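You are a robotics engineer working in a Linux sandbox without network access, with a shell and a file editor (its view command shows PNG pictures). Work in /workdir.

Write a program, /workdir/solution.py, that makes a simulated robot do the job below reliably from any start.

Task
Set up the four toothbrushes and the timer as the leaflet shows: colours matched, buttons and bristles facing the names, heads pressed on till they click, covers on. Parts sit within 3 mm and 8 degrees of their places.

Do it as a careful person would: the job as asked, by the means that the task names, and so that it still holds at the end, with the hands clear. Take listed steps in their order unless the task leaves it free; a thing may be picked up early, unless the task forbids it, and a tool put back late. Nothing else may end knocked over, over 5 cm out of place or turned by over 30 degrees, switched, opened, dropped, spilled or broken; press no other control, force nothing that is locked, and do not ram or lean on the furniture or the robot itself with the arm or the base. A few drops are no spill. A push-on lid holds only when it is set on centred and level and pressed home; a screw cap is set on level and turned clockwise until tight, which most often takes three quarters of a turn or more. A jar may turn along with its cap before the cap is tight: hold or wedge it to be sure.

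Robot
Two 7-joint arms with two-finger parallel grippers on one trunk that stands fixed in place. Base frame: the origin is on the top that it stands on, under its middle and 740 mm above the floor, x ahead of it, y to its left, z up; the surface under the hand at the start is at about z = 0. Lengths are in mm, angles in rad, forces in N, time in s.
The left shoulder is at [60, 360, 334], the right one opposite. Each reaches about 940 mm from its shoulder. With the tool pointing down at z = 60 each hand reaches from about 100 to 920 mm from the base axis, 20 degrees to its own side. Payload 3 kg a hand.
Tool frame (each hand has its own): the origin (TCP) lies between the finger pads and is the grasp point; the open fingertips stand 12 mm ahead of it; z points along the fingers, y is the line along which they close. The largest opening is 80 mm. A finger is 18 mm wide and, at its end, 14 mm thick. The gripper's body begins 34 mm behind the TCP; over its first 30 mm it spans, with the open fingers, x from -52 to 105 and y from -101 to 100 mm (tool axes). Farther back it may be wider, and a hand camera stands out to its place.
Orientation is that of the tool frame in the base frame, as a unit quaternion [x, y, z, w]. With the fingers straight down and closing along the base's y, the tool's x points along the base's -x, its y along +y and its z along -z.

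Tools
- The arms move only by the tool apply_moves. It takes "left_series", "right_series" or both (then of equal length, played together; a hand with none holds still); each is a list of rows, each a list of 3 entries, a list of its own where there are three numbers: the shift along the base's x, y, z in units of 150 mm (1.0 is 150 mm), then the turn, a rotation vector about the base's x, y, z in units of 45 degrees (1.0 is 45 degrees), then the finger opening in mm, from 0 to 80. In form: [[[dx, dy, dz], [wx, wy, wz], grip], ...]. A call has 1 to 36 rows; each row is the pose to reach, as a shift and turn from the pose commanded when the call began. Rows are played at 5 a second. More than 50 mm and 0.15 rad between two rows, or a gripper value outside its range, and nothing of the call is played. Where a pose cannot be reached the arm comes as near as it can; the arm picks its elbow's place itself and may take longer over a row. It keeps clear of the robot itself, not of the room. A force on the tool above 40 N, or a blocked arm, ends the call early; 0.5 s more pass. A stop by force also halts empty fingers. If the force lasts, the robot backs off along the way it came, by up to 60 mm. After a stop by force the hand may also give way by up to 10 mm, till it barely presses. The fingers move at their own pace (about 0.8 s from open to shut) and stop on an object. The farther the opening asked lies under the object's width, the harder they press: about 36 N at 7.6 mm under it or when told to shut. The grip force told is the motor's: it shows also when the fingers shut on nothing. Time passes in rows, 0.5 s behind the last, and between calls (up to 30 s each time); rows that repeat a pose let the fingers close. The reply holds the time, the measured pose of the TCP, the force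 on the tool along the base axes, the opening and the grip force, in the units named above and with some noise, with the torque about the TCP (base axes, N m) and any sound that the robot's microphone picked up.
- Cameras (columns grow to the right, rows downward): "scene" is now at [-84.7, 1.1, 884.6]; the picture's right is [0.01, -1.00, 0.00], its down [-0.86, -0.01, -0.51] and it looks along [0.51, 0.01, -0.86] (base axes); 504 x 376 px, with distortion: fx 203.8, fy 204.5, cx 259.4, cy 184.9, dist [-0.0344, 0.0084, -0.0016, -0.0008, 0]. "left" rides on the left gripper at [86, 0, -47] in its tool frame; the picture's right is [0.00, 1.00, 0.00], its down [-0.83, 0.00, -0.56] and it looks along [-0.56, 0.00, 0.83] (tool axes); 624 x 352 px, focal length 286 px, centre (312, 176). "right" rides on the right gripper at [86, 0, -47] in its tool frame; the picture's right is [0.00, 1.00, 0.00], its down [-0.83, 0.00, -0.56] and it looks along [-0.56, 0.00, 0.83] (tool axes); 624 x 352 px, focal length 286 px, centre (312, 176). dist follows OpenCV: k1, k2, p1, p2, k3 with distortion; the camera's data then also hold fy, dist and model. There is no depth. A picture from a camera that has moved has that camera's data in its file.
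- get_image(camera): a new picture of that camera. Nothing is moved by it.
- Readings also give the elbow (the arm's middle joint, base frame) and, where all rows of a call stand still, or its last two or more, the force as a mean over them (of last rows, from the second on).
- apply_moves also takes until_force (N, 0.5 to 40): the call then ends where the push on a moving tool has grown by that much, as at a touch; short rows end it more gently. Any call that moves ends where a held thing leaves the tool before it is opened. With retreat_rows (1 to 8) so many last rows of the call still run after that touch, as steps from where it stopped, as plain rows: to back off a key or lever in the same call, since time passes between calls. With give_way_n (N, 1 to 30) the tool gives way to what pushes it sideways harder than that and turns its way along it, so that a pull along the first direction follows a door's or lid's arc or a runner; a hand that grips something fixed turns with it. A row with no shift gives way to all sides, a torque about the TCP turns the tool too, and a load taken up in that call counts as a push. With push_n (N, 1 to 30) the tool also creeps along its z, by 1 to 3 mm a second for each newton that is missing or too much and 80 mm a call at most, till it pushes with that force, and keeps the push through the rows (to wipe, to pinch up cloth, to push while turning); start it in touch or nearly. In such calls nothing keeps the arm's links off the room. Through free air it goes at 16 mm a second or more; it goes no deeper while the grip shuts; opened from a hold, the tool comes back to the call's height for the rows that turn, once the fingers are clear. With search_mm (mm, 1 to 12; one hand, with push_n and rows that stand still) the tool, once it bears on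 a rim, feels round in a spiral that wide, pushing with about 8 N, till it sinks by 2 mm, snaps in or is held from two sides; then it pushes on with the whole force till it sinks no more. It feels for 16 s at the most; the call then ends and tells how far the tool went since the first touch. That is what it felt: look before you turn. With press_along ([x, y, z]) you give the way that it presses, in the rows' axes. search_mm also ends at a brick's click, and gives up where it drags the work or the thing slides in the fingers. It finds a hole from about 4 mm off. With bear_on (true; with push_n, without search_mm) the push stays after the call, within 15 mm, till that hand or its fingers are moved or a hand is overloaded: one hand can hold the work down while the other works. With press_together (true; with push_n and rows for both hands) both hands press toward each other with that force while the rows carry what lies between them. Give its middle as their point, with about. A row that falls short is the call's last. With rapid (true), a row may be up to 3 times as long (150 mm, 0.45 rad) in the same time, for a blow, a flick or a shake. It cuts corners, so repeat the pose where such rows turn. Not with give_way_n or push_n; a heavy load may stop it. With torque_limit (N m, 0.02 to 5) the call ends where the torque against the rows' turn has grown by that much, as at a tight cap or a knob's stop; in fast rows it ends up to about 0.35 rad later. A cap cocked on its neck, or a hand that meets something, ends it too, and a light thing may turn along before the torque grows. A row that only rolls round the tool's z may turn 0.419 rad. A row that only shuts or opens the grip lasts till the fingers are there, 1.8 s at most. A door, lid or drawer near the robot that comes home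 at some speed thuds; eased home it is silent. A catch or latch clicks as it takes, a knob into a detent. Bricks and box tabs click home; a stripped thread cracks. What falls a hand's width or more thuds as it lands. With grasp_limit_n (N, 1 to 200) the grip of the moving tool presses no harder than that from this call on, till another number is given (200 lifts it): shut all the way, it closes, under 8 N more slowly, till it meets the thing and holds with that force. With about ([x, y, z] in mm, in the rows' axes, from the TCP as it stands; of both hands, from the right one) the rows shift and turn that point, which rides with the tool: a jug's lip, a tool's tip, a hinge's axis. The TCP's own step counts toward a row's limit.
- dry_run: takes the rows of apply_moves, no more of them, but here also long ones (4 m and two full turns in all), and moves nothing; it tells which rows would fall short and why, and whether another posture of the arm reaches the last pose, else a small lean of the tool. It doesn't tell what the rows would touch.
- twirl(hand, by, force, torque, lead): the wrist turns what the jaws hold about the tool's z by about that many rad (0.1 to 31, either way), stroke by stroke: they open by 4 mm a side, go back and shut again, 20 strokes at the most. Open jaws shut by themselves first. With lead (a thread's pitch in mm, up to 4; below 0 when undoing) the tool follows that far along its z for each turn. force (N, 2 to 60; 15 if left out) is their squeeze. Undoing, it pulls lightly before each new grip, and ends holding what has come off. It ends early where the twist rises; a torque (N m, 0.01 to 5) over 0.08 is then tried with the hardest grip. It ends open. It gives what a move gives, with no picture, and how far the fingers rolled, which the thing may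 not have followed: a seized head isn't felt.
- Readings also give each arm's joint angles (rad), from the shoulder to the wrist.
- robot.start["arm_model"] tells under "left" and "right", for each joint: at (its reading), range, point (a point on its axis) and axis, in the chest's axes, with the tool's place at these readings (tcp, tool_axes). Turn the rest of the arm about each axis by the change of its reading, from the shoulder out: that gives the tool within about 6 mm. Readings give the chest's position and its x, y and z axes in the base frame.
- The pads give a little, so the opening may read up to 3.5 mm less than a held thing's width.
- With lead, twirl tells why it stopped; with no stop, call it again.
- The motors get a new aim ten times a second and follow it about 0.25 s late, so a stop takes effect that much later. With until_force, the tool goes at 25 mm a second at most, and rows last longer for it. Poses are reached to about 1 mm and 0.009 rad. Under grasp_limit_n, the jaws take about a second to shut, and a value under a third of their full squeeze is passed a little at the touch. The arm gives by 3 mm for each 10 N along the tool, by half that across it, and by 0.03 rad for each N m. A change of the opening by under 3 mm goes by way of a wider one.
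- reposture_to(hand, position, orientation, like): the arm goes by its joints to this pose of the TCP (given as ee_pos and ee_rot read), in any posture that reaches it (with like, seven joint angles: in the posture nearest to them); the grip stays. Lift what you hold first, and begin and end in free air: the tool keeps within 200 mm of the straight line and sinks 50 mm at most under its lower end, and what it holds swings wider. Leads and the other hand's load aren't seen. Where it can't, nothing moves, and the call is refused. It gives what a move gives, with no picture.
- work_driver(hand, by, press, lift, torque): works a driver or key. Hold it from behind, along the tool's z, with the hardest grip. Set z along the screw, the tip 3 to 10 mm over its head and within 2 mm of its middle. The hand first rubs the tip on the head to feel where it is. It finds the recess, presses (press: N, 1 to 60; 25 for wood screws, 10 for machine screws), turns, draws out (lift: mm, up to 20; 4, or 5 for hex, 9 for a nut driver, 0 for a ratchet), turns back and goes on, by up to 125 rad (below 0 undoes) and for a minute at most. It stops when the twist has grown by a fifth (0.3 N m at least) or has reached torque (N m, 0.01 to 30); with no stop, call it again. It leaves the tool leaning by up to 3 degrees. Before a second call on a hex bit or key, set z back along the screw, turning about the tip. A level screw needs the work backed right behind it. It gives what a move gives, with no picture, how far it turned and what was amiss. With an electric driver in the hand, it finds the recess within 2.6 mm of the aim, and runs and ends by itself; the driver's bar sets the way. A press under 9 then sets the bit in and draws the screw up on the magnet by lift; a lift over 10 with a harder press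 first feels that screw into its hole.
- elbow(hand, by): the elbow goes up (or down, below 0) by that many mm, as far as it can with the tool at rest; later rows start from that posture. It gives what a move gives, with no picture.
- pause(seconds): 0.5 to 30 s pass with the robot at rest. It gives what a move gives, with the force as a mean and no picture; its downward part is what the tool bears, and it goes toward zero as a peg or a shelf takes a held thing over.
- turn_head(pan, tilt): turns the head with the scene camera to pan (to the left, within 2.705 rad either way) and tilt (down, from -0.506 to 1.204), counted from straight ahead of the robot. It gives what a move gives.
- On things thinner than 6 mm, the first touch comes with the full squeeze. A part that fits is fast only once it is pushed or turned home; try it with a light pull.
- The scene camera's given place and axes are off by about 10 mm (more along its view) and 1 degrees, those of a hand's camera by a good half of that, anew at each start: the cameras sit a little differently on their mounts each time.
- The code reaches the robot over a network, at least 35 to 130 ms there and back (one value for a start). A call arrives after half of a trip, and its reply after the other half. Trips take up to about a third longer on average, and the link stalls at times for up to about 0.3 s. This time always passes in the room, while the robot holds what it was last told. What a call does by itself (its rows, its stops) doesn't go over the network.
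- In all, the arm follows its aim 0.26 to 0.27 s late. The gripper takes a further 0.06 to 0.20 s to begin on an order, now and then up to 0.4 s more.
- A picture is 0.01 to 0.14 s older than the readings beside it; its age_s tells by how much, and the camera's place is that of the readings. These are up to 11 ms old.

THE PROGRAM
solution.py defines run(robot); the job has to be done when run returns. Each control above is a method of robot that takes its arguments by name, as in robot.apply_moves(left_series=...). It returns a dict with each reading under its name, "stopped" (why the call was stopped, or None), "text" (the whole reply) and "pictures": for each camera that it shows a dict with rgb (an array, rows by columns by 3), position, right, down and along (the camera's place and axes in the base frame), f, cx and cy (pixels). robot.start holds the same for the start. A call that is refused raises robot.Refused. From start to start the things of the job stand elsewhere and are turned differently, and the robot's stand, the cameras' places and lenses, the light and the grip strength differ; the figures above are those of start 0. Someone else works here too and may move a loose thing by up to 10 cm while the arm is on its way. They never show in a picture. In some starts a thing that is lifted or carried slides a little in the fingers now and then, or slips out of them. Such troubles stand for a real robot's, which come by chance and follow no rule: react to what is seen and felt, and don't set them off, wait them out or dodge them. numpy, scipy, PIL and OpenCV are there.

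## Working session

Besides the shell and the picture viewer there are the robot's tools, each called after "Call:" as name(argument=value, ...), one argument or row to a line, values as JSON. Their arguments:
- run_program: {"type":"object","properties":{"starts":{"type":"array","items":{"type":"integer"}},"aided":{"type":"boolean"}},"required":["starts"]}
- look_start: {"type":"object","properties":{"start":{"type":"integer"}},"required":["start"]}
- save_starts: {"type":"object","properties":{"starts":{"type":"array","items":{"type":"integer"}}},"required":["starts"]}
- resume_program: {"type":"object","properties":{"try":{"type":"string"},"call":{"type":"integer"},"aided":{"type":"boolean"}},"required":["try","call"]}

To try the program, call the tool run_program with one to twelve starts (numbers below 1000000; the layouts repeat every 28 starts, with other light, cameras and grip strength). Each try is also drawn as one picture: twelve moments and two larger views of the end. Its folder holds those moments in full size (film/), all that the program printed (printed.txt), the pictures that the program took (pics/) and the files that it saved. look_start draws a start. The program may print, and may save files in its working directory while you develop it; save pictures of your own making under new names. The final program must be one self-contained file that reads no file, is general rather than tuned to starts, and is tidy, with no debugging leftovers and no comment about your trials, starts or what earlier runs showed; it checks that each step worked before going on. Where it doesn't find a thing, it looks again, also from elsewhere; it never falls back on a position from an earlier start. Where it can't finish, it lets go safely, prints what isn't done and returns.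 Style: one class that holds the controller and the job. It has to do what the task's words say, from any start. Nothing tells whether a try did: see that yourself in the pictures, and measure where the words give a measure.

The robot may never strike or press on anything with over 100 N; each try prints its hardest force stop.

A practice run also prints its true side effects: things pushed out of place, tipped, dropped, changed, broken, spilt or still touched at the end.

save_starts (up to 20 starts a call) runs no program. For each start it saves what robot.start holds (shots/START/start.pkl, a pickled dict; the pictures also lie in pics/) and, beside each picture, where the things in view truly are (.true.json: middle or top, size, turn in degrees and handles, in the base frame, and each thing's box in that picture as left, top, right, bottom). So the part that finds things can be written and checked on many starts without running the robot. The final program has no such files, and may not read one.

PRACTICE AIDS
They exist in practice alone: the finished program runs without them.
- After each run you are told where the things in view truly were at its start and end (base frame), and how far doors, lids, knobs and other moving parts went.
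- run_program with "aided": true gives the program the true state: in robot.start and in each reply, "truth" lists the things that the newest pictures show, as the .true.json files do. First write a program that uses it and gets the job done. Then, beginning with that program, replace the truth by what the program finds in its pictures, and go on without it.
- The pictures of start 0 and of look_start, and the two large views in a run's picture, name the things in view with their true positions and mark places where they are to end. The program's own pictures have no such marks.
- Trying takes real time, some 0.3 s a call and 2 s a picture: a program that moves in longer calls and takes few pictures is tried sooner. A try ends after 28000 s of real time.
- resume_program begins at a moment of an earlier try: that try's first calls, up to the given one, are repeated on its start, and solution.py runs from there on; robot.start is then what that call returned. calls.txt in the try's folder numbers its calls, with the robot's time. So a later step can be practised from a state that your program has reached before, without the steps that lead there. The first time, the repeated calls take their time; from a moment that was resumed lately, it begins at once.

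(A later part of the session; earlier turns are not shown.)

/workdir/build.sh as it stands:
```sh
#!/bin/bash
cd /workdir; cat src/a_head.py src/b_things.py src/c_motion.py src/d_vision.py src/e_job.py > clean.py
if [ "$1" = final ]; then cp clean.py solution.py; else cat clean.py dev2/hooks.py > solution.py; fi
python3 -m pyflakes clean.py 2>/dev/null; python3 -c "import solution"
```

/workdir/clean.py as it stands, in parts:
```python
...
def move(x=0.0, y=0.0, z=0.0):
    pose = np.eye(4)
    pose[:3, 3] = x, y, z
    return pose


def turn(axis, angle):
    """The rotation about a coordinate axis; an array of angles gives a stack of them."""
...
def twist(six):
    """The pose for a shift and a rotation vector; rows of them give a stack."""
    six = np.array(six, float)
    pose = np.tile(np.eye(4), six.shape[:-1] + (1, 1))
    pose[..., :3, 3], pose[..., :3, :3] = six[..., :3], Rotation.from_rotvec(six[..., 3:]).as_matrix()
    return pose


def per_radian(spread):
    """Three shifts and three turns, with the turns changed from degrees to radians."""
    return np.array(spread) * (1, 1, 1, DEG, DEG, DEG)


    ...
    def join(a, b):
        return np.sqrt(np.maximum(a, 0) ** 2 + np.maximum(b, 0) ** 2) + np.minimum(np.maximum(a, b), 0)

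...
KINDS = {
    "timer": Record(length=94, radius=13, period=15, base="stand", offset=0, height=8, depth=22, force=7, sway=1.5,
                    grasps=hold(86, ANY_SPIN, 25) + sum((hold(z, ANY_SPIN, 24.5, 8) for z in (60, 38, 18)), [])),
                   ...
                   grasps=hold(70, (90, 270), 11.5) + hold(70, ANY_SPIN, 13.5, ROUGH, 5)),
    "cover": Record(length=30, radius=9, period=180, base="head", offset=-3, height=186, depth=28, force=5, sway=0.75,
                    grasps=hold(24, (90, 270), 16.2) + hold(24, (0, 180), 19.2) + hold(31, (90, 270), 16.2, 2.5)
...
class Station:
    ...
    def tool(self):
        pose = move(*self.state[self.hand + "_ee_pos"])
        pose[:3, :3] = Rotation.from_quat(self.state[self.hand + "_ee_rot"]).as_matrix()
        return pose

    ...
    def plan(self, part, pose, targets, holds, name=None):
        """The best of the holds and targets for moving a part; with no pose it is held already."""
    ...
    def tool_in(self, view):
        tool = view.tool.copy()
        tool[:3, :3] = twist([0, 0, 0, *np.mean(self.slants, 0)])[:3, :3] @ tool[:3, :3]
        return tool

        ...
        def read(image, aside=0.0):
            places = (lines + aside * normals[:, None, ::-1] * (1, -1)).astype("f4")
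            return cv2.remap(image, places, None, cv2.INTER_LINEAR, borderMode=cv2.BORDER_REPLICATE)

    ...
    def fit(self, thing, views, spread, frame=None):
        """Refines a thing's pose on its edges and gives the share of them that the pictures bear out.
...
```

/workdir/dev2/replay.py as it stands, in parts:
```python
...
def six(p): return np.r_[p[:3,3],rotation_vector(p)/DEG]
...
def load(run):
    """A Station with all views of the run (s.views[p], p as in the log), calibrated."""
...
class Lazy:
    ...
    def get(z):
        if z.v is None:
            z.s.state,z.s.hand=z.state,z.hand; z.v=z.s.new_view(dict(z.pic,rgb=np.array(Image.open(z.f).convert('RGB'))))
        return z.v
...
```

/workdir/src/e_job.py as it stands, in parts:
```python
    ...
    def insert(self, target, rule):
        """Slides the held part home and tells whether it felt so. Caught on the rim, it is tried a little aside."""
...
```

```bash
cd /workdir; ./sm '037_start7010' '037_start7009' '037_start7006' | cut -c1-170
```

```text
== 037_start7006
timer p #70 PLpurple5.0ti r.87 r.83 h.54 a.84 h.56 a.84 I6T z0.1 r.83
handle b #113 PLblue7.1hand r.75 r.77 h.55 a.86 h.51 a.82 I6T z0.1 r.71
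handle p #157 PLpink7.4hand r.79 r.75 h.68 a.87 h.64 a.86 I6T z0.1 r.74
handle g #203 PLgreen6.7han r.81 r.79 h.58 a.88 h.61 a.84 I6T z0.1 r.74
handle o #246 PLorange7.4ha r.85 r.82 h.70 a.91 h.71 a.86 I6T z0.1 r.72
ring b #290 r.64 r.70 r.69 r.78
ring b #302 PLblue4.9ring r.89 r.88 h.44 a.58 h.44 a.60 I5T z-0.3 r.72
ring p #340 PLpink2.9ring r.82 r.79 h.59 a.69 h.56 a.65 I6T z-0.3 r.68
ring g #383 PLgreen6.3rin r.83 r.81 h.63 a.75 h.65 a.70 I6T z1.3 r.73
ring o #424 PLorange4.1ri r.84 r.86 h.70 a.80 h.73 a.76 I6T z0.0 r.69
head b #470 PRblue2.8head r.46 r.49 h.44 a.20 h.45 a.31 I7Tc z0.0 r.62
head p #516 PRpink2.1head r.49 r.49 h.49 a.63 h.50 a.70 I4Tc z0.0 r.64
head g #553 PRgreen3.7hea r.53 r.51 h.47 a.59 h.43 a.63 I7Tc z-0.1 r.67
head o #595 PRorange10.1h r.50 r.50 h.54 a.76 h.55 a.84 I7Tc z-0.1 r.59
cover b #638 PRblue3.3cove r.43 r.47 h.67 a.67 h.69 a.66 I4T z-0.0 r.63
cover p #681 PRpink2.2cove r.60 r.63 !!the fingers did not close well on the cover r.11 r.13 r.13 r.66 r.39 Fco
cover p #745 PRpink7.5cove r.65 r.61 h.65 a.43 h.60 a.44 I6T z0.1 r.58
cover g #788 PRgreen14.9co r.59 r.64 h.32 a.42 h.31 a.53 I27T z-0.3 r.67
cover o #855 PRNone18.4cov r.67 r.70 h.62u1.3 a.62 h.69 a.69 r.69
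cover o #891 PRorange5.6co r.59 r.62 h.70 a.64 h.70 a.69 I4T z-0.1 r.68
end e #929 r.87 r.64 r.65 r.62 r.55
end e #941
== 037_start7009
timer p #71 PLpurple3.3ti r.84 r.84 h.61 a.84 h.59 a.82 I27T z0.1 r.84
handle b #136 PLblue8.0hand r.63 r.69 h.52 a.84 h.54 a.84 I6T z-0.0 r.66
handle p #180 PLpink8.4hand r.69 r.68 h.62 a.85 h.60 a.85 I6T z-0.4 r.67
handle g #230 PLgreen7.0han r.73 r.69 h.54 a.82 h.55 a.82 I6T z-0.1 r.63
handle o #272 PLorange11.9h r.62 r.58 h.51u1.4 a.85 h.57u3.5 a.86 I41T z0.2 r.62
ring b #355 r.59 r.58 r.61 r.66
handle o #367 PLorange11.7h r.66 r.57 h.61u1.3 a.87 h.57 a.86 I6T z0.1 r.62
ring b #406 r.59 r.58 r.61 r.66
ring b #418 PLblue4.1ring r.82 r.78 h.44 a.56 h.43 a.52 I6T z0.0 r.64
ring p #461 PLpink2.7ring r.80 r.79 h.55 a.63 h.57 a.62 I6T z0.0 r.60
ring g #506 PLgreen6.7rin r.82 r.80 h.63 a.70 h.65 a.58 I6T z1.8 r.64
ring o #551 PLorange3.4ri r.83 r.81 h.72 a.63 h.76 a.59 I6T z0.3 r.58
head b #597 PRblue2.7head r.35 r.41 h.61 a.25 h.61 a.31 I7Tc z0.1 r.64
head p #649 PRpink3.3head r.35 r.38 h.57 a.57 h.61 a.58 I7Tc z0.2 r.59
head g #693 PLgreen6.5hea r.53 r.50 h.56 a.54 h.49u1.2 a.49 I7Tc z-1.1 r.55
head o #752 PRNone4.1head r.40 r.42 h.36 a.36 h.44 a.44 r.52
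head o #795 PLorange6.4he r.64 r.66 h.55 a.71 h.50 a.73 I7Tc z-0.1 r.51
cover b #847 PRblue2.1cove r.55 r.23 !!the cover is not where it was seen r.05 r.11 r.12 r.56 r.33 Fco
cover b #912 PRblue2.1cove r.71 r.71 h.68 a.69 h.64 a.63 I6T z-0.2 r.62
cover p #963 PRpink1.9cove r.69 r.70 h.72 a.63 h.62 a.67 I6T z0.1 r.58
cover g #1007 PRgreen4.9cov r.62 r.62 h.53 a.56 h.64 a.49 I4T z-0.1 r.50
cover o #1050 PLorange6.0co r.55 r.55 h.51 a.60 h.38 a.60 I6T z0.1 r.54
end e #1101 r.79 r.56 r.56 r.66 r.63
end e #1113
== 037_start7010
timer p #74 PRpurple2.0ti r.84 r.86 h.59 a.87 h.54 a.91 I6T z0.2 r.90
handle b #124 PLblue11.7han r.69 r.70 h.42 a.87 h.41 a.88 I6T z-0.1 r.57
handle p #175 PLpink10.6han r.73 r.73 h.64 a.83 h.69 a.82 I6T z-0.1 r.74
handle g #221 PLgreen7.7han r.76 r.74 h.64 a.84 h.62 a.88 I5T z0.3 r.74
handle o #266 PLorange7.3ha r.78 r.77 h.64 a.85 h.62 a.86 I6T z0.0 r.71
ring b #309 r.64 r.69 r.68 r.76
ring b #321 PLblue4.2ring r.77 r.77 h.40 a.56 h.39 a.48 I6T z-0.2 r.66
ring p #362 PLpink2.9ring r.83 r.83 h.50 a.72 h.53 a.69 I6T z0.0 r.66
ring g #405 PRgreen5.5rin r.73 r.73 h.67 a.67 h.59 a.64 I6T z0.4 r.59
ring o #453 PRorange3.5ri r.87 r.86 h.69 a.79 h.70 a.78 I6T z-0.1 r.72
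head b #494 PRblue2.4head r.41 r.42 h.56 a.47 h.59 a.46 I7Tc z0.2 r.65
head p #539 PRpink2.1head r.35 r.43 h.57u1.5 a.61 h.54 a.64 I7Tc z-1.4 r.70
head g #584 PRgreen2.3hea r.41 r.42 h.56 a.54 h.59 a.64 I7Tc z-0.2 r.74
head o #630 PRorange3.4he r.41 r.44 h.56 a.73 h.60 a.78 I7Tc z-0.1 r.70
cover b #677 PRblue4.1cove r.57 r.64 h.71 a.57 h.67 a.61 I13T z0.1 r.61
cover p #728 PRpink3.5cove r.76 r.75 h.71 a.48 h.63 a.58 I6T z-0.2 r.73
cover g #774 PLgreen6.5cov r.64 r.69 h.69 a.65 h.67 a.71 I6T z0.1 r.68
cover o #823 PLorange9.8co r.71 r.70 h.70 a.69 h.70 a.62 I6T z-0.2 r.71
end e #869 r.83 r.69 r.66 r.67 r.65
end e #881
```

```bash
cd /workdir; grep -h 'insert' runs/03[4-7]_*/log.txt | awk '{print $4}' | sort -n | uniq -c | tr '\n' ';'; echo; for r in runs/03[47]_*; do grep -n 'insert' $r/log.txt | awk -v r=$(basename $r) '$5>14{print r,$0}'; done | cut -c1-150; n=$(grep -n 'STEP handle orange' runs/037_start7009/log.txt | head -1 | cut -d: -f1); W=150 ./lg 037_start7009 $n $((n+30)); W=150 ./lg 037_start7009 19 36
```

```text
     18 3;     14 4;      7 5;    313 6;     99 7;      1 10;      1 11;      8 13;      4 20;      2 27;      1 40;      1 41;
034_start6025 97:  insert True calls 20 click False err [0.4 -0.4 0.0 -0.4 0.5 0.1]
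034_start6070 63:  insert True calls 40 click False err [0.7 -0.6 1.8 0.3 -0.3 -0.2]
034_start6085 52:  insert True calls 20 click False err [0.1 1.1 0.1 0.3 0.3 -0.0]
037_start7001 249:  insert True calls 20 click False err [0.7 -0.6 -0.1 0.1 0.0 0.0]
037_start7006 238:  insert True calls 27 click False err [0.6 1.2 -0.3 -0.2 -0.1 0.0]
037_start7009 53:  insert True calls 27 click False err [-1.7 -0.8 0.1 -0.3 0.2 -0.3]
037_start7009 102:  insert True calls 41 click False err [1.4 0.6 0.2 0.0 0.1 -0.1]
037_start7011 85:  insert True calls 20 click False err [0.4 -1.4 -0.2 -0.5 -0.0 0.1]
STEP handle orange #272 t=348
  plan ('left', 'orange', (11.9), '[0 0 119.0 0 -15.0 0]') handle 2.7s
  #278 p47 refine handle:orange T sup 0.62 [401.0 264.9 4.0 0 0 -85.7] moved 0.1 
  #282 p48 refine handle:orange T sup 0.58 [401.2 264.7 4.0 0 0 -86.9] moved 0.3 
  #303 p50 hold sup 0.51 fit [1.3 0.5 0 0.3 -0.5 2.1] used 1.4 2.2 open 23.3 
  aim sup 0.85 moved [-0.2 -0. ] [114.0 -146.8 8.0 0 0 -158.4]
  #307 p51 hold sup 0.57 fit [3.5 0.2 0.2 0 -1.6 5.4] used 3.5 5.6 open 23.3 
  aim sup 0.86 moved [0.2 0. ] [114.2 -146.8 8.0 0 0 -158.4]
  #313 row 5 c z [116.0, -147.0, 148.2] F [-0.5, 0.1, 0.5] open 23.3
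  #320 row 5 c z [115.5, -146.9, 148.0] F [0.4, 0.2, 0.9] open 23.3
  #327 row 5 c z [115.6, -146.4, 148.4] F [0.5, 0.6, 1.0] open 23.3
  #334 row 4 c z [114.6, -144.6, 148.2] F [1.3, 0.2, -0.6] open 23.3
  #341 row 6 c z [115.3, -146.3, 148.2] F [0.2, 0.1, -0.3] open 23.3
  #348 row 16 z [113.9, -147.5, 126.7] F [-0.7, -0.4, 0.1] open 23.3
  insert True calls 41 click False err [1.4 0.6 0.2 0 0.1 -0.1]
  #355 p53 refine handle:orange T sup 0.62 [114.4 -146.8 8.0 0 0 -161.3] moved 0.2 
STEP ring blue #355 t=437
  #367 p57 refine handle:blue T sup 0.59 [322.0 -63.7 8.0 0 0 -157.1] moved 0.2 
  #367 p57 refine handle:pink T sup 0.58 [271.0 -84.3 8.0 0 0 -158.1] moved 0.2 
  #367 p57 refine handle:green T sup 0.61 [166.6 -126.1 8.0 0 0 -158.5] moved 0.4 
  #367 p57 refine handle:orange T sup 0.66 [114.7 -146.7 8.0 0 0 -166.6] moved 0.3 
STEP handle orange #367 t=456
  plan ('left', 'orange', (11.7), '[0 0 119.0 2.0 -14.9 14.9]') handle 0.7s
  #372 p58 refine handle:orange T sup 0.66 [114.5 -146.5 8.0 0 0 -166.1] moved 0.3 
  #375 p59 refine handle:orange T sup 0.57 [114.5 -146.7 8.0 0 0 -166.2] moved 0.2 
  #389 p61 hold sup 0.61 fit [1.2 0.2 0.1 0.1 -0.5 0.9] used 1.3 1.1 open 22.8 
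  aim sup 0.87 moved [ 0.1 -0.2] [114.4 -146.9 8.0 0 0 -158.4]
  #393 p62 hold sup 0.57 fit [0 0.1 0 0 0 0] used 0 0 open 22.8 
  aim sup 0.86 moved [0.1 0.2] [114.4 -146.7 8.0 0 0 -158.4]
  #399 row 14 z [115.2, -146.2, 127.2] F [-1.0, 0.3, -0.1] open 22.8
  insert True calls 6 click False err [-1.6 -0.2 0.1 0 0.2 0.4]
  #71 p18 refine ring:orange T sup 0.85 [313.6 205.4 10 0 0 -87.6] moved 0.3 
  find ring:orange True [313.6 205.4 10 0 0 -87.6] 0.87
  #71 p18 refine head:white T sup 0.46 [357.0 -357.1 4.0 0 0 -89.3] moved 3.5 
  find head:white True [357.0 -357.1 4.0 0 0 -89.3] 0.53
  #71 p18 refine head:white T sup 0.43 [357.0 -413.2 4.0 0 0 -91.5] moved 2.1 
  find head:white True [357.0 -413.2 4.0 0 0 -91.5] 0.58
  #71 p18 refine head:white T sup 0.54 [356.9 -469.4 4.0 0 0 -91.9] moved 1.8 
  find head:white True [356.9 -469.4 4.0 0 0 -91.9] 0.56
  #71 p18 refine head:white T sup 0.45 [357.0 -301.0 4.0 0 0 -90.1] moved 3.6 
  find head:white True [357.0 -301.0 4.0 0 0 -90.1] 0.43
  #71 p18 refine cover:aqua T sup 0.65 [409.9 -159.5 0 0 0 73.3] moved 0.7 
  #71 p18 refine cover:aqua T sup 0.31 [343.7 -571.9 18.0 84.0 -54.8 80.5] moved 8.3 
  find cover:aqua True [409.9 -159.5 0 0 0 73.3] 0.77
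  #71 p18 refine cover:aqua T sup 0.65 [351.6 -590.1 0 0 0 -59.9] moved 0.6 
  #71 p18 refine cover:aqua T sup 0.34 [341.1 -572.4 18.9 88.9 -50.3 88.0] moved 8.9 
  find cover:aqua True [351.6 -590.1 0 0 0 -59.9] 0.73
  #71 p18 refine cover:aqua T sup 0.61 [398.8 -455.8 4.0 0 0 -66.4] moved 2.6 
  #71 p18 refine cover:aqua T sup 0.34 [395.2 -448.0 13.0 51.1 75.9 -47.8] moved 21.3 
```

```bash
cd /workdir; for x in 034_start6025:97 034_start6070:63 034_start6085:52 037_start7009:53 037_start7011:85 037_start7001:249 037_start7006:238; do r=${x%:*}; n=${x#*:}; echo "== $r"; sed -n "1,${n}p" runs/$r/log.txt | tac | sed '/^STEP/q' | tac | grep 'STEP\|plan\|hold\|insert' | sed 's/-\?0\.0\b/0/g; s/np.float64//' | cut -c1-110; done; echo; n=$(grep -n 'does not go in' runs/034_start6076/log.txt | head -1 | cut -d: -f1); sed -n "1,${n}p" runs/034_start6076/log.txt | tac | sed '/^STEP/q' | tac | grep 'STEP\|plan\|hold' | sed 's/-\?0\.0\b/0/g; s/np.float64//' | cut -c1-110
```

```text
== 034_start6025
STEP handle green #249 t=359
  plan ('right', 'green', (9.3), '[0 0 113.0 35.2 -14.6 131.2]') handle 2.5s
  #281 p50 hold sup 0.64 fit [-1.4 1.7 0 0.8 0.7 -0.2] used 2.2 1.1 open 23.6 
  #285 p51 hold sup 0.64 fit [0.1 -0.1 0 0 -0.1 0.1] used 0 0.1 open 23.6 
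  insert True calls 20 click False err [0.4 -0.4 0 -0.4 0.5 0.1]
== 034_start6070
STEP timer purple #93 t=170
  plan ('right', 'purple', (7.1), '[0 0 86.0 0 30 0]') timer 0.7s
  #121 p25 hold sup 0.48 fit [4.8 -0.4 1.7 -0.3 -3.1 0] used 5.1 3.1 open 24.1 
  #125 p26 hold sup 0.49 fit [0.2 -0.1 0 -0.1 -0.1 0] used 0 0 open 24.1 
  insert True calls 40 click False err [0.7 -0.6 1.8 0.3 -0.3 -0.2]
== 034_start6085
STEP timer purple #69 t=106
  plan ('left', 'purple', (3.3), '[0 0 86.0 0 0 -120]') timer 4.9s
  #93 p22 hold sup 0.62 fit [0.8 -0.5 0.5 -0.2 -0.4 0] used 0 0 open 24.3 
  #97 p23 hold sup 0.60 fit [0.7 -0.5 0.5 -0.2 -0.3 0] used 0 0 open 24.3 
  insert True calls 20 click False err [0.1 1.1 0.1 0.3 0.3 0]
== 037_start7009
STEP timer purple #71 t=107
  plan ('left', 'purple', (3.3), '[0 0 86.0 0 0 -120]') timer 1.0s
  #98 p22 hold sup 0.61 fit [0.4 -0.6 -0.9 0 -0.5 0] used 0 0 open 24.1 
  #102 p23 hold sup 0.59 fit [0.3 -0.6 -0.9 0 -0.5 0] used 0 0 open 24.1 
  insert True calls 27 click False err [-1.7 -0.8 0.1 -0.3 0.2 -0.3]
== 037_start7011
STEP handle green #211 t=283
  plan ('left', 'green', (5.7), '[0 0 113.0 -23.5 23.5 87.8]') handle 0.3s
  #237 p43 hold sup 0.55 fit [0.1 -0.1 0.5 -0.1 0 -0.6] used 0 0.6 open 23.9 
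  #242 p44 hold sup 0.59 fit [0 0 0.3 -0.1 0.1 0.3] used 0 0.3 open 23.9 
  insert True calls 20 click False err [0.4 -1.4 -0.2 -0.5 0 0.1]
== 037_start7001
STEP cover green #846 t=976
  plan ('right', 'green', (9.3), '[0 0 24.0 0 30 0]') cover 0.2s
  #877 p148 hold sup 0.51 fit [0.1 -0.1 -0.1 -0.1 -0.1 0] used 0 0 open 19.5 
  #881 p149 hold sup 0.60 fit [0.1 -0.1 -0.2 0 -0.2 0] used 0 0 open 19.5 
  insert True calls 20 click False err [0.7 -0.6 -0.1 0.1 0 0]
== 037_start7006
STEP cover green #788 t=947
  plan ('right', 'green', (14.9), '[0 0 24.0 35.2 35.2 -84.9]') cover 0.2s
  #817 p147 hold sup 0.32 fit [0 0.3 -0.9 0.3 0 0] used 0 0 open 16.5 
  #821 p148 hold sup 0.31 fit [0 0.3 -0.9 0.3 0 0] used 0 0 open 16.5 
  insert True calls 27 click False err [0.6 1.2 -0.3 -0.2 -0.1 0]

STEP handle blue #113 t=186
  plan ('left', 'blue', (12.3), '[0 0 119.0 3.9 14.7 -29.8]') handle 1.6s
  #146 p29 hold sup 0.11 fit [0.6 2.0 -0.6 1.2 0 0] used 151.3 78.0 open 22.8 
  #150 p30 hold sup 0.10 fit [-3.3 -2.0 -1.2 -1.0 1.6 0.1] used 158.4 80.6 open 22.8 
```

```bash
cd /workdir; cat > dev2/handhold.py <<'E'
import sys,re; sys.path.insert(0,'/workdir/dev2')
from replay import *
res={1.5:[],0.8:[],0.4:[]}
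for run in sys.argv[1:]:
    s=load(run); kind=None; last=None; rows=[]; ref=None
    for l in s.log:
        w=l.split()
        if not w: continue
        if w[0]=='plan': kind=w[-2]; ref=None; rows=[]; last=None
        if w[2:3]==['refine'] and kind in('handle','timer') and ref is None and w[3].startswith(kind):
            part=[p for p in s.parts if p.kind+':'+p.colour==w[3]][0]
            last=(int(w[1][1:]),twist(per_radian(np.array(re.search(r'\[(.*?)\]',l)[1].split(),float))))
        if w[2:3]==['hold'] and kind in('handle','timer') and last and last[1][2,2]>.98:
            if ref is None:
                v=s.views[last[0]+1].get(); pose=inv(last[1])@s.tool_in(v); ref=pose@move(y=(inv(pose)@move(z=pose[Z,3]))[Y,3])
            v=s.views[int(w[1][1:])].get(); tool=s.tool_in(v); exp=tool@inv(ref); frame=tool@turn(Y,np.arctan2(*ref[Z,[X,Z]]))
            o=[]
            for sp in res:
                part.pose=exp; sup=s.fit(part,[v],(0.3,0.2,2,0.3,sp,4*(kind=='handle')),frame); d=six(inv(exp)@part.pose); res[sp].append(np.r_[d,sup]); o.append('%.2f (%.1f %.1f %.1f) %.0f'%(sup,*d[:3],d[5]))
            part.pose=None; s.views[int(w[1][1:])].v=None
            rows.append((norm(res[1.5][-1][:3]),run[9:]+' '+kind[0]+' '+w[1]+' '+' | '.join(o)))
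        if w[0] in('insert','!!') and rows:
            if max(r[0] for r in rows)>1.8 or w[0]=='!!' or int(w[3])>14: print('\n'.join(r[1] for r in rows),'->',w[3] if w[0]=='insert' else 'FAIL')
            rows=[]
for sp in res: a=np.array(res[sp]); print(sp,len(a),np.sqrt((a**2).mean(0)),a[:,6].min())
E
timeout 570 python3 dev2/handhold.py $(ls runs | grep '^034\|^037') 2>&1 | tail -70
```

```text
6013 t p22 0.50 (0.1 -0.2 -0.3) -0 | 0.50 (0.1 -0.2 -0.3) -0 | 0.49 (0.2 -0.2 -0.2) -0
6013 t p23 0.47 (-0.2 -0.1 -3.6) -0 | 0.47 (-0.1 -0.1 -3.6) -0 | 0.47 (-0.1 -0.2 -3.5) -0 -> 6
6025 h p50 0.64 (-1.4 1.7 0.0) -0 | 0.64 (-1.4 1.7 0.0) -0 | 0.60 (-0.0 0.2 -0.2) 0
6025 h p51 0.64 (-1.2 1.6 0.0) -0 | 0.64 (-1.2 1.6 0.0) -0 | 0.64 (-1.1 1.5 -0.0) -0 -> 20
6040 t p29 0.50 (-0.1 0.8 -0.3) -0 | 0.51 (-0.1 0.8 -0.3) -0 | 0.50 (-0.1 0.8 -0.3) -0
6040 t p30 0.46 (-3.8 1.6 -3.1) 0 | 0.46 (-3.8 1.6 -3.1) 0 | 0.34 (-1.5 0.8 -3.1) 0 -> 6
6040 h p57 0.55 (-1.0 0.3 0.1) -0 | 0.55 (-1.0 0.3 0.1) -0 | 0.55 (-1.0 0.3 0.1) -0
6040 h p58 0.56 (-0.7 0.4 -2.4) -0 | 0.56 (-0.6 0.4 -2.4) -0 | 0.56 (-0.6 0.4 -2.4) -0 -> 6
6070 t p25 0.48 (4.8 -0.4 1.7) -0 | 0.50 (0.4 0.2 1.5) -0 | 0.50 (0.3 0.2 1.5) -0
6070 t p26 0.51 (-0.6 -0.1 1.6) 0 | 0.51 (-0.6 -0.1 1.6) 0 | 0.51 (-0.5 -0.0 1.6) 0 -> 40
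6076 h p29 0.26 (1.7 0.3 -0.3) 1 | 0.27 (1.7 0.3 -0.5) 1 | 0.26 (1.5 0.3 -0.3) 1
6076 h p30 0.26 (1.3 0.2 -0.1) -0 | 0.26 (1.2 0.2 -0.1) -0 | 0.27 (1.1 0.2 -0.2) -0 -> FAIL
6076 h p50 0.48 (-0.8 -0.9 0.5) 1 | 0.48 (-0.8 -0.9 0.4) 1 | 0.48 (-0.8 -1.0 0.4) 1
6076 h p51 0.48 (-0.6 -0.9 0.5) 1 | 0.48 (-0.6 -0.9 0.5) 1 | 0.48 (-0.6 -0.9 0.4) 1 -> FAIL
6085 t p22 0.62 (0.8 -0.5 0.5) -0 | 0.62 (0.8 -0.5 0.5) 0 | 0.62 (0.8 -0.5 0.5) 0
6085 t p23 0.60 (0.7 -0.5 0.5) 0 | 0.60 (0.7 -0.5 0.5) 0 | 0.60 (0.7 -0.5 0.5) 0 -> 20
6087 h p29 0.42 (0.7 -0.2 -1.7) -8 | 0.42 (0.7 -0.2 -1.7) -8 | 0.42 (0.6 -0.2 -1.7) -8
6087 h p30 0.45 (0.5 -0.2 -2.1) -8 | 0.45 (0.4 -0.2 -2.1) -8 | 0.45 (0.5 -0.2 -2.0) -8 -> 6
6098 h p50 0.53 (-0.1 -0.1 1.0) -0 | 0.53 (-0.1 -0.1 1.0) -0 | 0.53 (-0.1 -0.1 0.9) -0
6098 h p51 0.52 (-0.0 -0.2 -1.9) 1 | 0.52 (-0.1 -0.2 -2.0) 1 | 0.52 (0.0 -0.2 -1.9) 1 -> 6
7001 h p53 0.69 (1.6 -0.5 1.5) -1 | 0.69 (1.6 -0.5 1.5) -1 | 0.69 (1.6 -0.6 1.6) -1
7001 h p54 0.67 (1.6 -0.5 1.4) -2 | 0.67 (1.6 -0.5 1.4) -2 | 0.67 (1.6 -0.5 1.4) -2 -> 6
7003 t p22 0.67 (0.2 -0.3 0.7) -0 | 0.67 (0.2 -0.3 0.7) -0 | 0.68 (0.1 -0.3 0.7) -0
7003 t p23 0.66 (1.2 -0.8 1.3) -0 | 0.68 (1.1 -0.8 1.2) -0 | 0.68 (0.7 -0.6 0.9) -0 -> 6
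7007 h p50 0.70 (-1.2 0.3 -2.2) -2 | 0.70 (-1.2 0.3 -2.1) -2 | 0.70 (-1.2 0.3 -2.2) -2
7007 h p51 0.72 (-1.1 0.4 -2.2) -2 | 0.72 (-1.1 0.4 -2.2) -2 | 0.72 (-1.1 0.4 -2.2) -2 -> 6
7009 t p22 0.60 (0.3 -0.7 -0.9) 0 | 0.60 (0.3 -0.7 -0.9) 0 | 0.61 (0.3 -0.7 -0.9) 0
7009 t p23 0.59 (0.3 -0.6 -0.9) 0 | 0.58 (0.3 -0.6 -0.9) 0 | 0.58 (0.3 -0.6 -0.9) 0 -> 27
7009 h p50 0.51 (1.3 0.5 0.0) 3 | 0.56 (1.3 0.5 0.0) 4 | 0.55 (1.3 0.5 -0.0) 4
7009 h p51 0.51 (4.3 0.7 0.4) 6 | 0.43 (1.5 0.4 0.0) 2 | 0.44 (1.2 0.5 -0.1) 4 -> 41
7011 h p43 0.55 (0.1 -0.0 0.5) -1 | 0.55 (0.1 -0.0 0.6) -1 | 0.55 (0.1 -0.0 0.6) -1
7011 h p44 0.58 (0.0 0.1 0.3) -0 | 0.58 (0.0 0.1 0.3) -0 | 0.58 (0.0 0.1 0.3) -0 -> 20
1.5 224 [0.74 0.48 0.75 0.26 0.43 1.9  0.58] 0.2580616189029126
0.8 224 [0.6  0.48 0.75 0.26 0.34 1.87 0.58] 0.2630995239307324
0.4 224 [0.52 0.42 0.75 0.21 0.29 1.89 0.58] 0.26042972791446484
```

```bash
cd /workdir; python3 - <<'E'
import glob,os,pickle,re,numpy as np
n=0
for run in sorted(glob.glob('runs/0[23]*')):
    if not os.path.exists(run+'/log.txt'): continue
    n+=1; L=open(run+'/log.txt').read().splitlines(); rec=None
    for i,l in enumerate(L):
        w=l.split()
        if w and w[0]=='plan': plan=w
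        if len(w)>1 and w[1]=='slip' and not any(x.startswith('DROP') for x in L[max(0,i-3):i]):
            rec=rec or pickle.load(open(run+'/rec.pkl','rb'))[1]; k=int(w[0][1:]); h=plan[1].strip("(',")
            print(run[5:],plan[-2],plan[5:11],[(rec[j][0][:5],[round(x) for x in rec[j][2][h+'_ee_pos']]) for j in (k-2,k-1) if h+'_ee_pos' in rec[j][2]], 'thud' if 'thud' in ' '.join(L[i-2:i+1]) else '')
print(n)
E
```

```text
022_start353 head ['-0.5', '70.1', '-0.3', '0.2', "-89.9]')", 'head'] [('apply', [253, -82, 236])] thud
023_start1029 cover ['0.0', '24.0', '0.0', '-0.0', "0.0]')", 'cover'] [('apply', [245, 154, 134]), ('repos', [245, 155, 181])] 
025_start3025 handle ['0.0', '119.0', '-7.9', '13.6', "59.6]')", 'handle'] [('apply', [353, 322, 199])] 
025_start3038 handle ['0.0', '119.0', '-5.9', '14.2', "44.7]')", 'handle'] [('apply', [399, 380, 202])] 
027_start4026 handle ['0.0', '113.0', '-23.5', '23.5', "87.8]')", 'handle'] [('apply', [349, 419, 227])] 
028_start4026 handle ['0.0', '113.0', '-35.2', '14.6', "131.2]')", 'handle'] [('apply', [360, 217, 218])] 
034_start6013 handle ['0.0', '113.0', '-31.3', '18.1', "116.8]')", 'handle'] [('apply', [394, 306, 205])] 
035_start4037 handle ['0.0', '119.0', '-17.6', '7.3', "134.1]')", 'handle'] [('apply', [344, 435, 233])] 
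035_start4041 handle ['0.0', '113.0', '-35.2', '14.6', "131.2]')", 'handle'] [('apply', [405, 154, 228])] 
037_start7004 handle ['0.0', '113.0', '23.5', '-23.5', "87.8]')", 'handle'] [('apply', [398, 206, 226])] 
103
```

```bash
cd /workdir; sed -i 's/force=7, sway=1.5,/force=7, sway=0.8,/; s/sway=0.75,/sway=0.7,/' src/b_things.py; ./build.sh; grep -n 'sway' clean.py | cut -c1-150
```

```text
322:# far (degrees) it tends to sway between the fingers.
324:    "timer": Record(length=94, radius=13, period=15, base="stand", offset=0, height=8, depth=22, force=7, sway=0.8,
326:    "handle": Record(length=148, radius=13, period=360, base="stand", offset=0, height=8, depth=22, force=7, sway=0.8,
330:    "ring": Record(length=8, radius=10, period=15, base="handle", offset=0, height=126, depth=8, force=5, sway=0.2,
332:    "head": Record(length=80, radius=7, period=360, base="handle", offset=0, height=134, depth=22, force=9, sway=0.3,
334:    "cover": Record(length=30, radius=9, period=180, base="head", offset=-3, height=186, depth=28, force=5, sway=0.7,
1191:        spread = 0.3, 0.2, 2, 0.3, KINDS[part.kind].sway, 4 * (part.kind == "handle")
```

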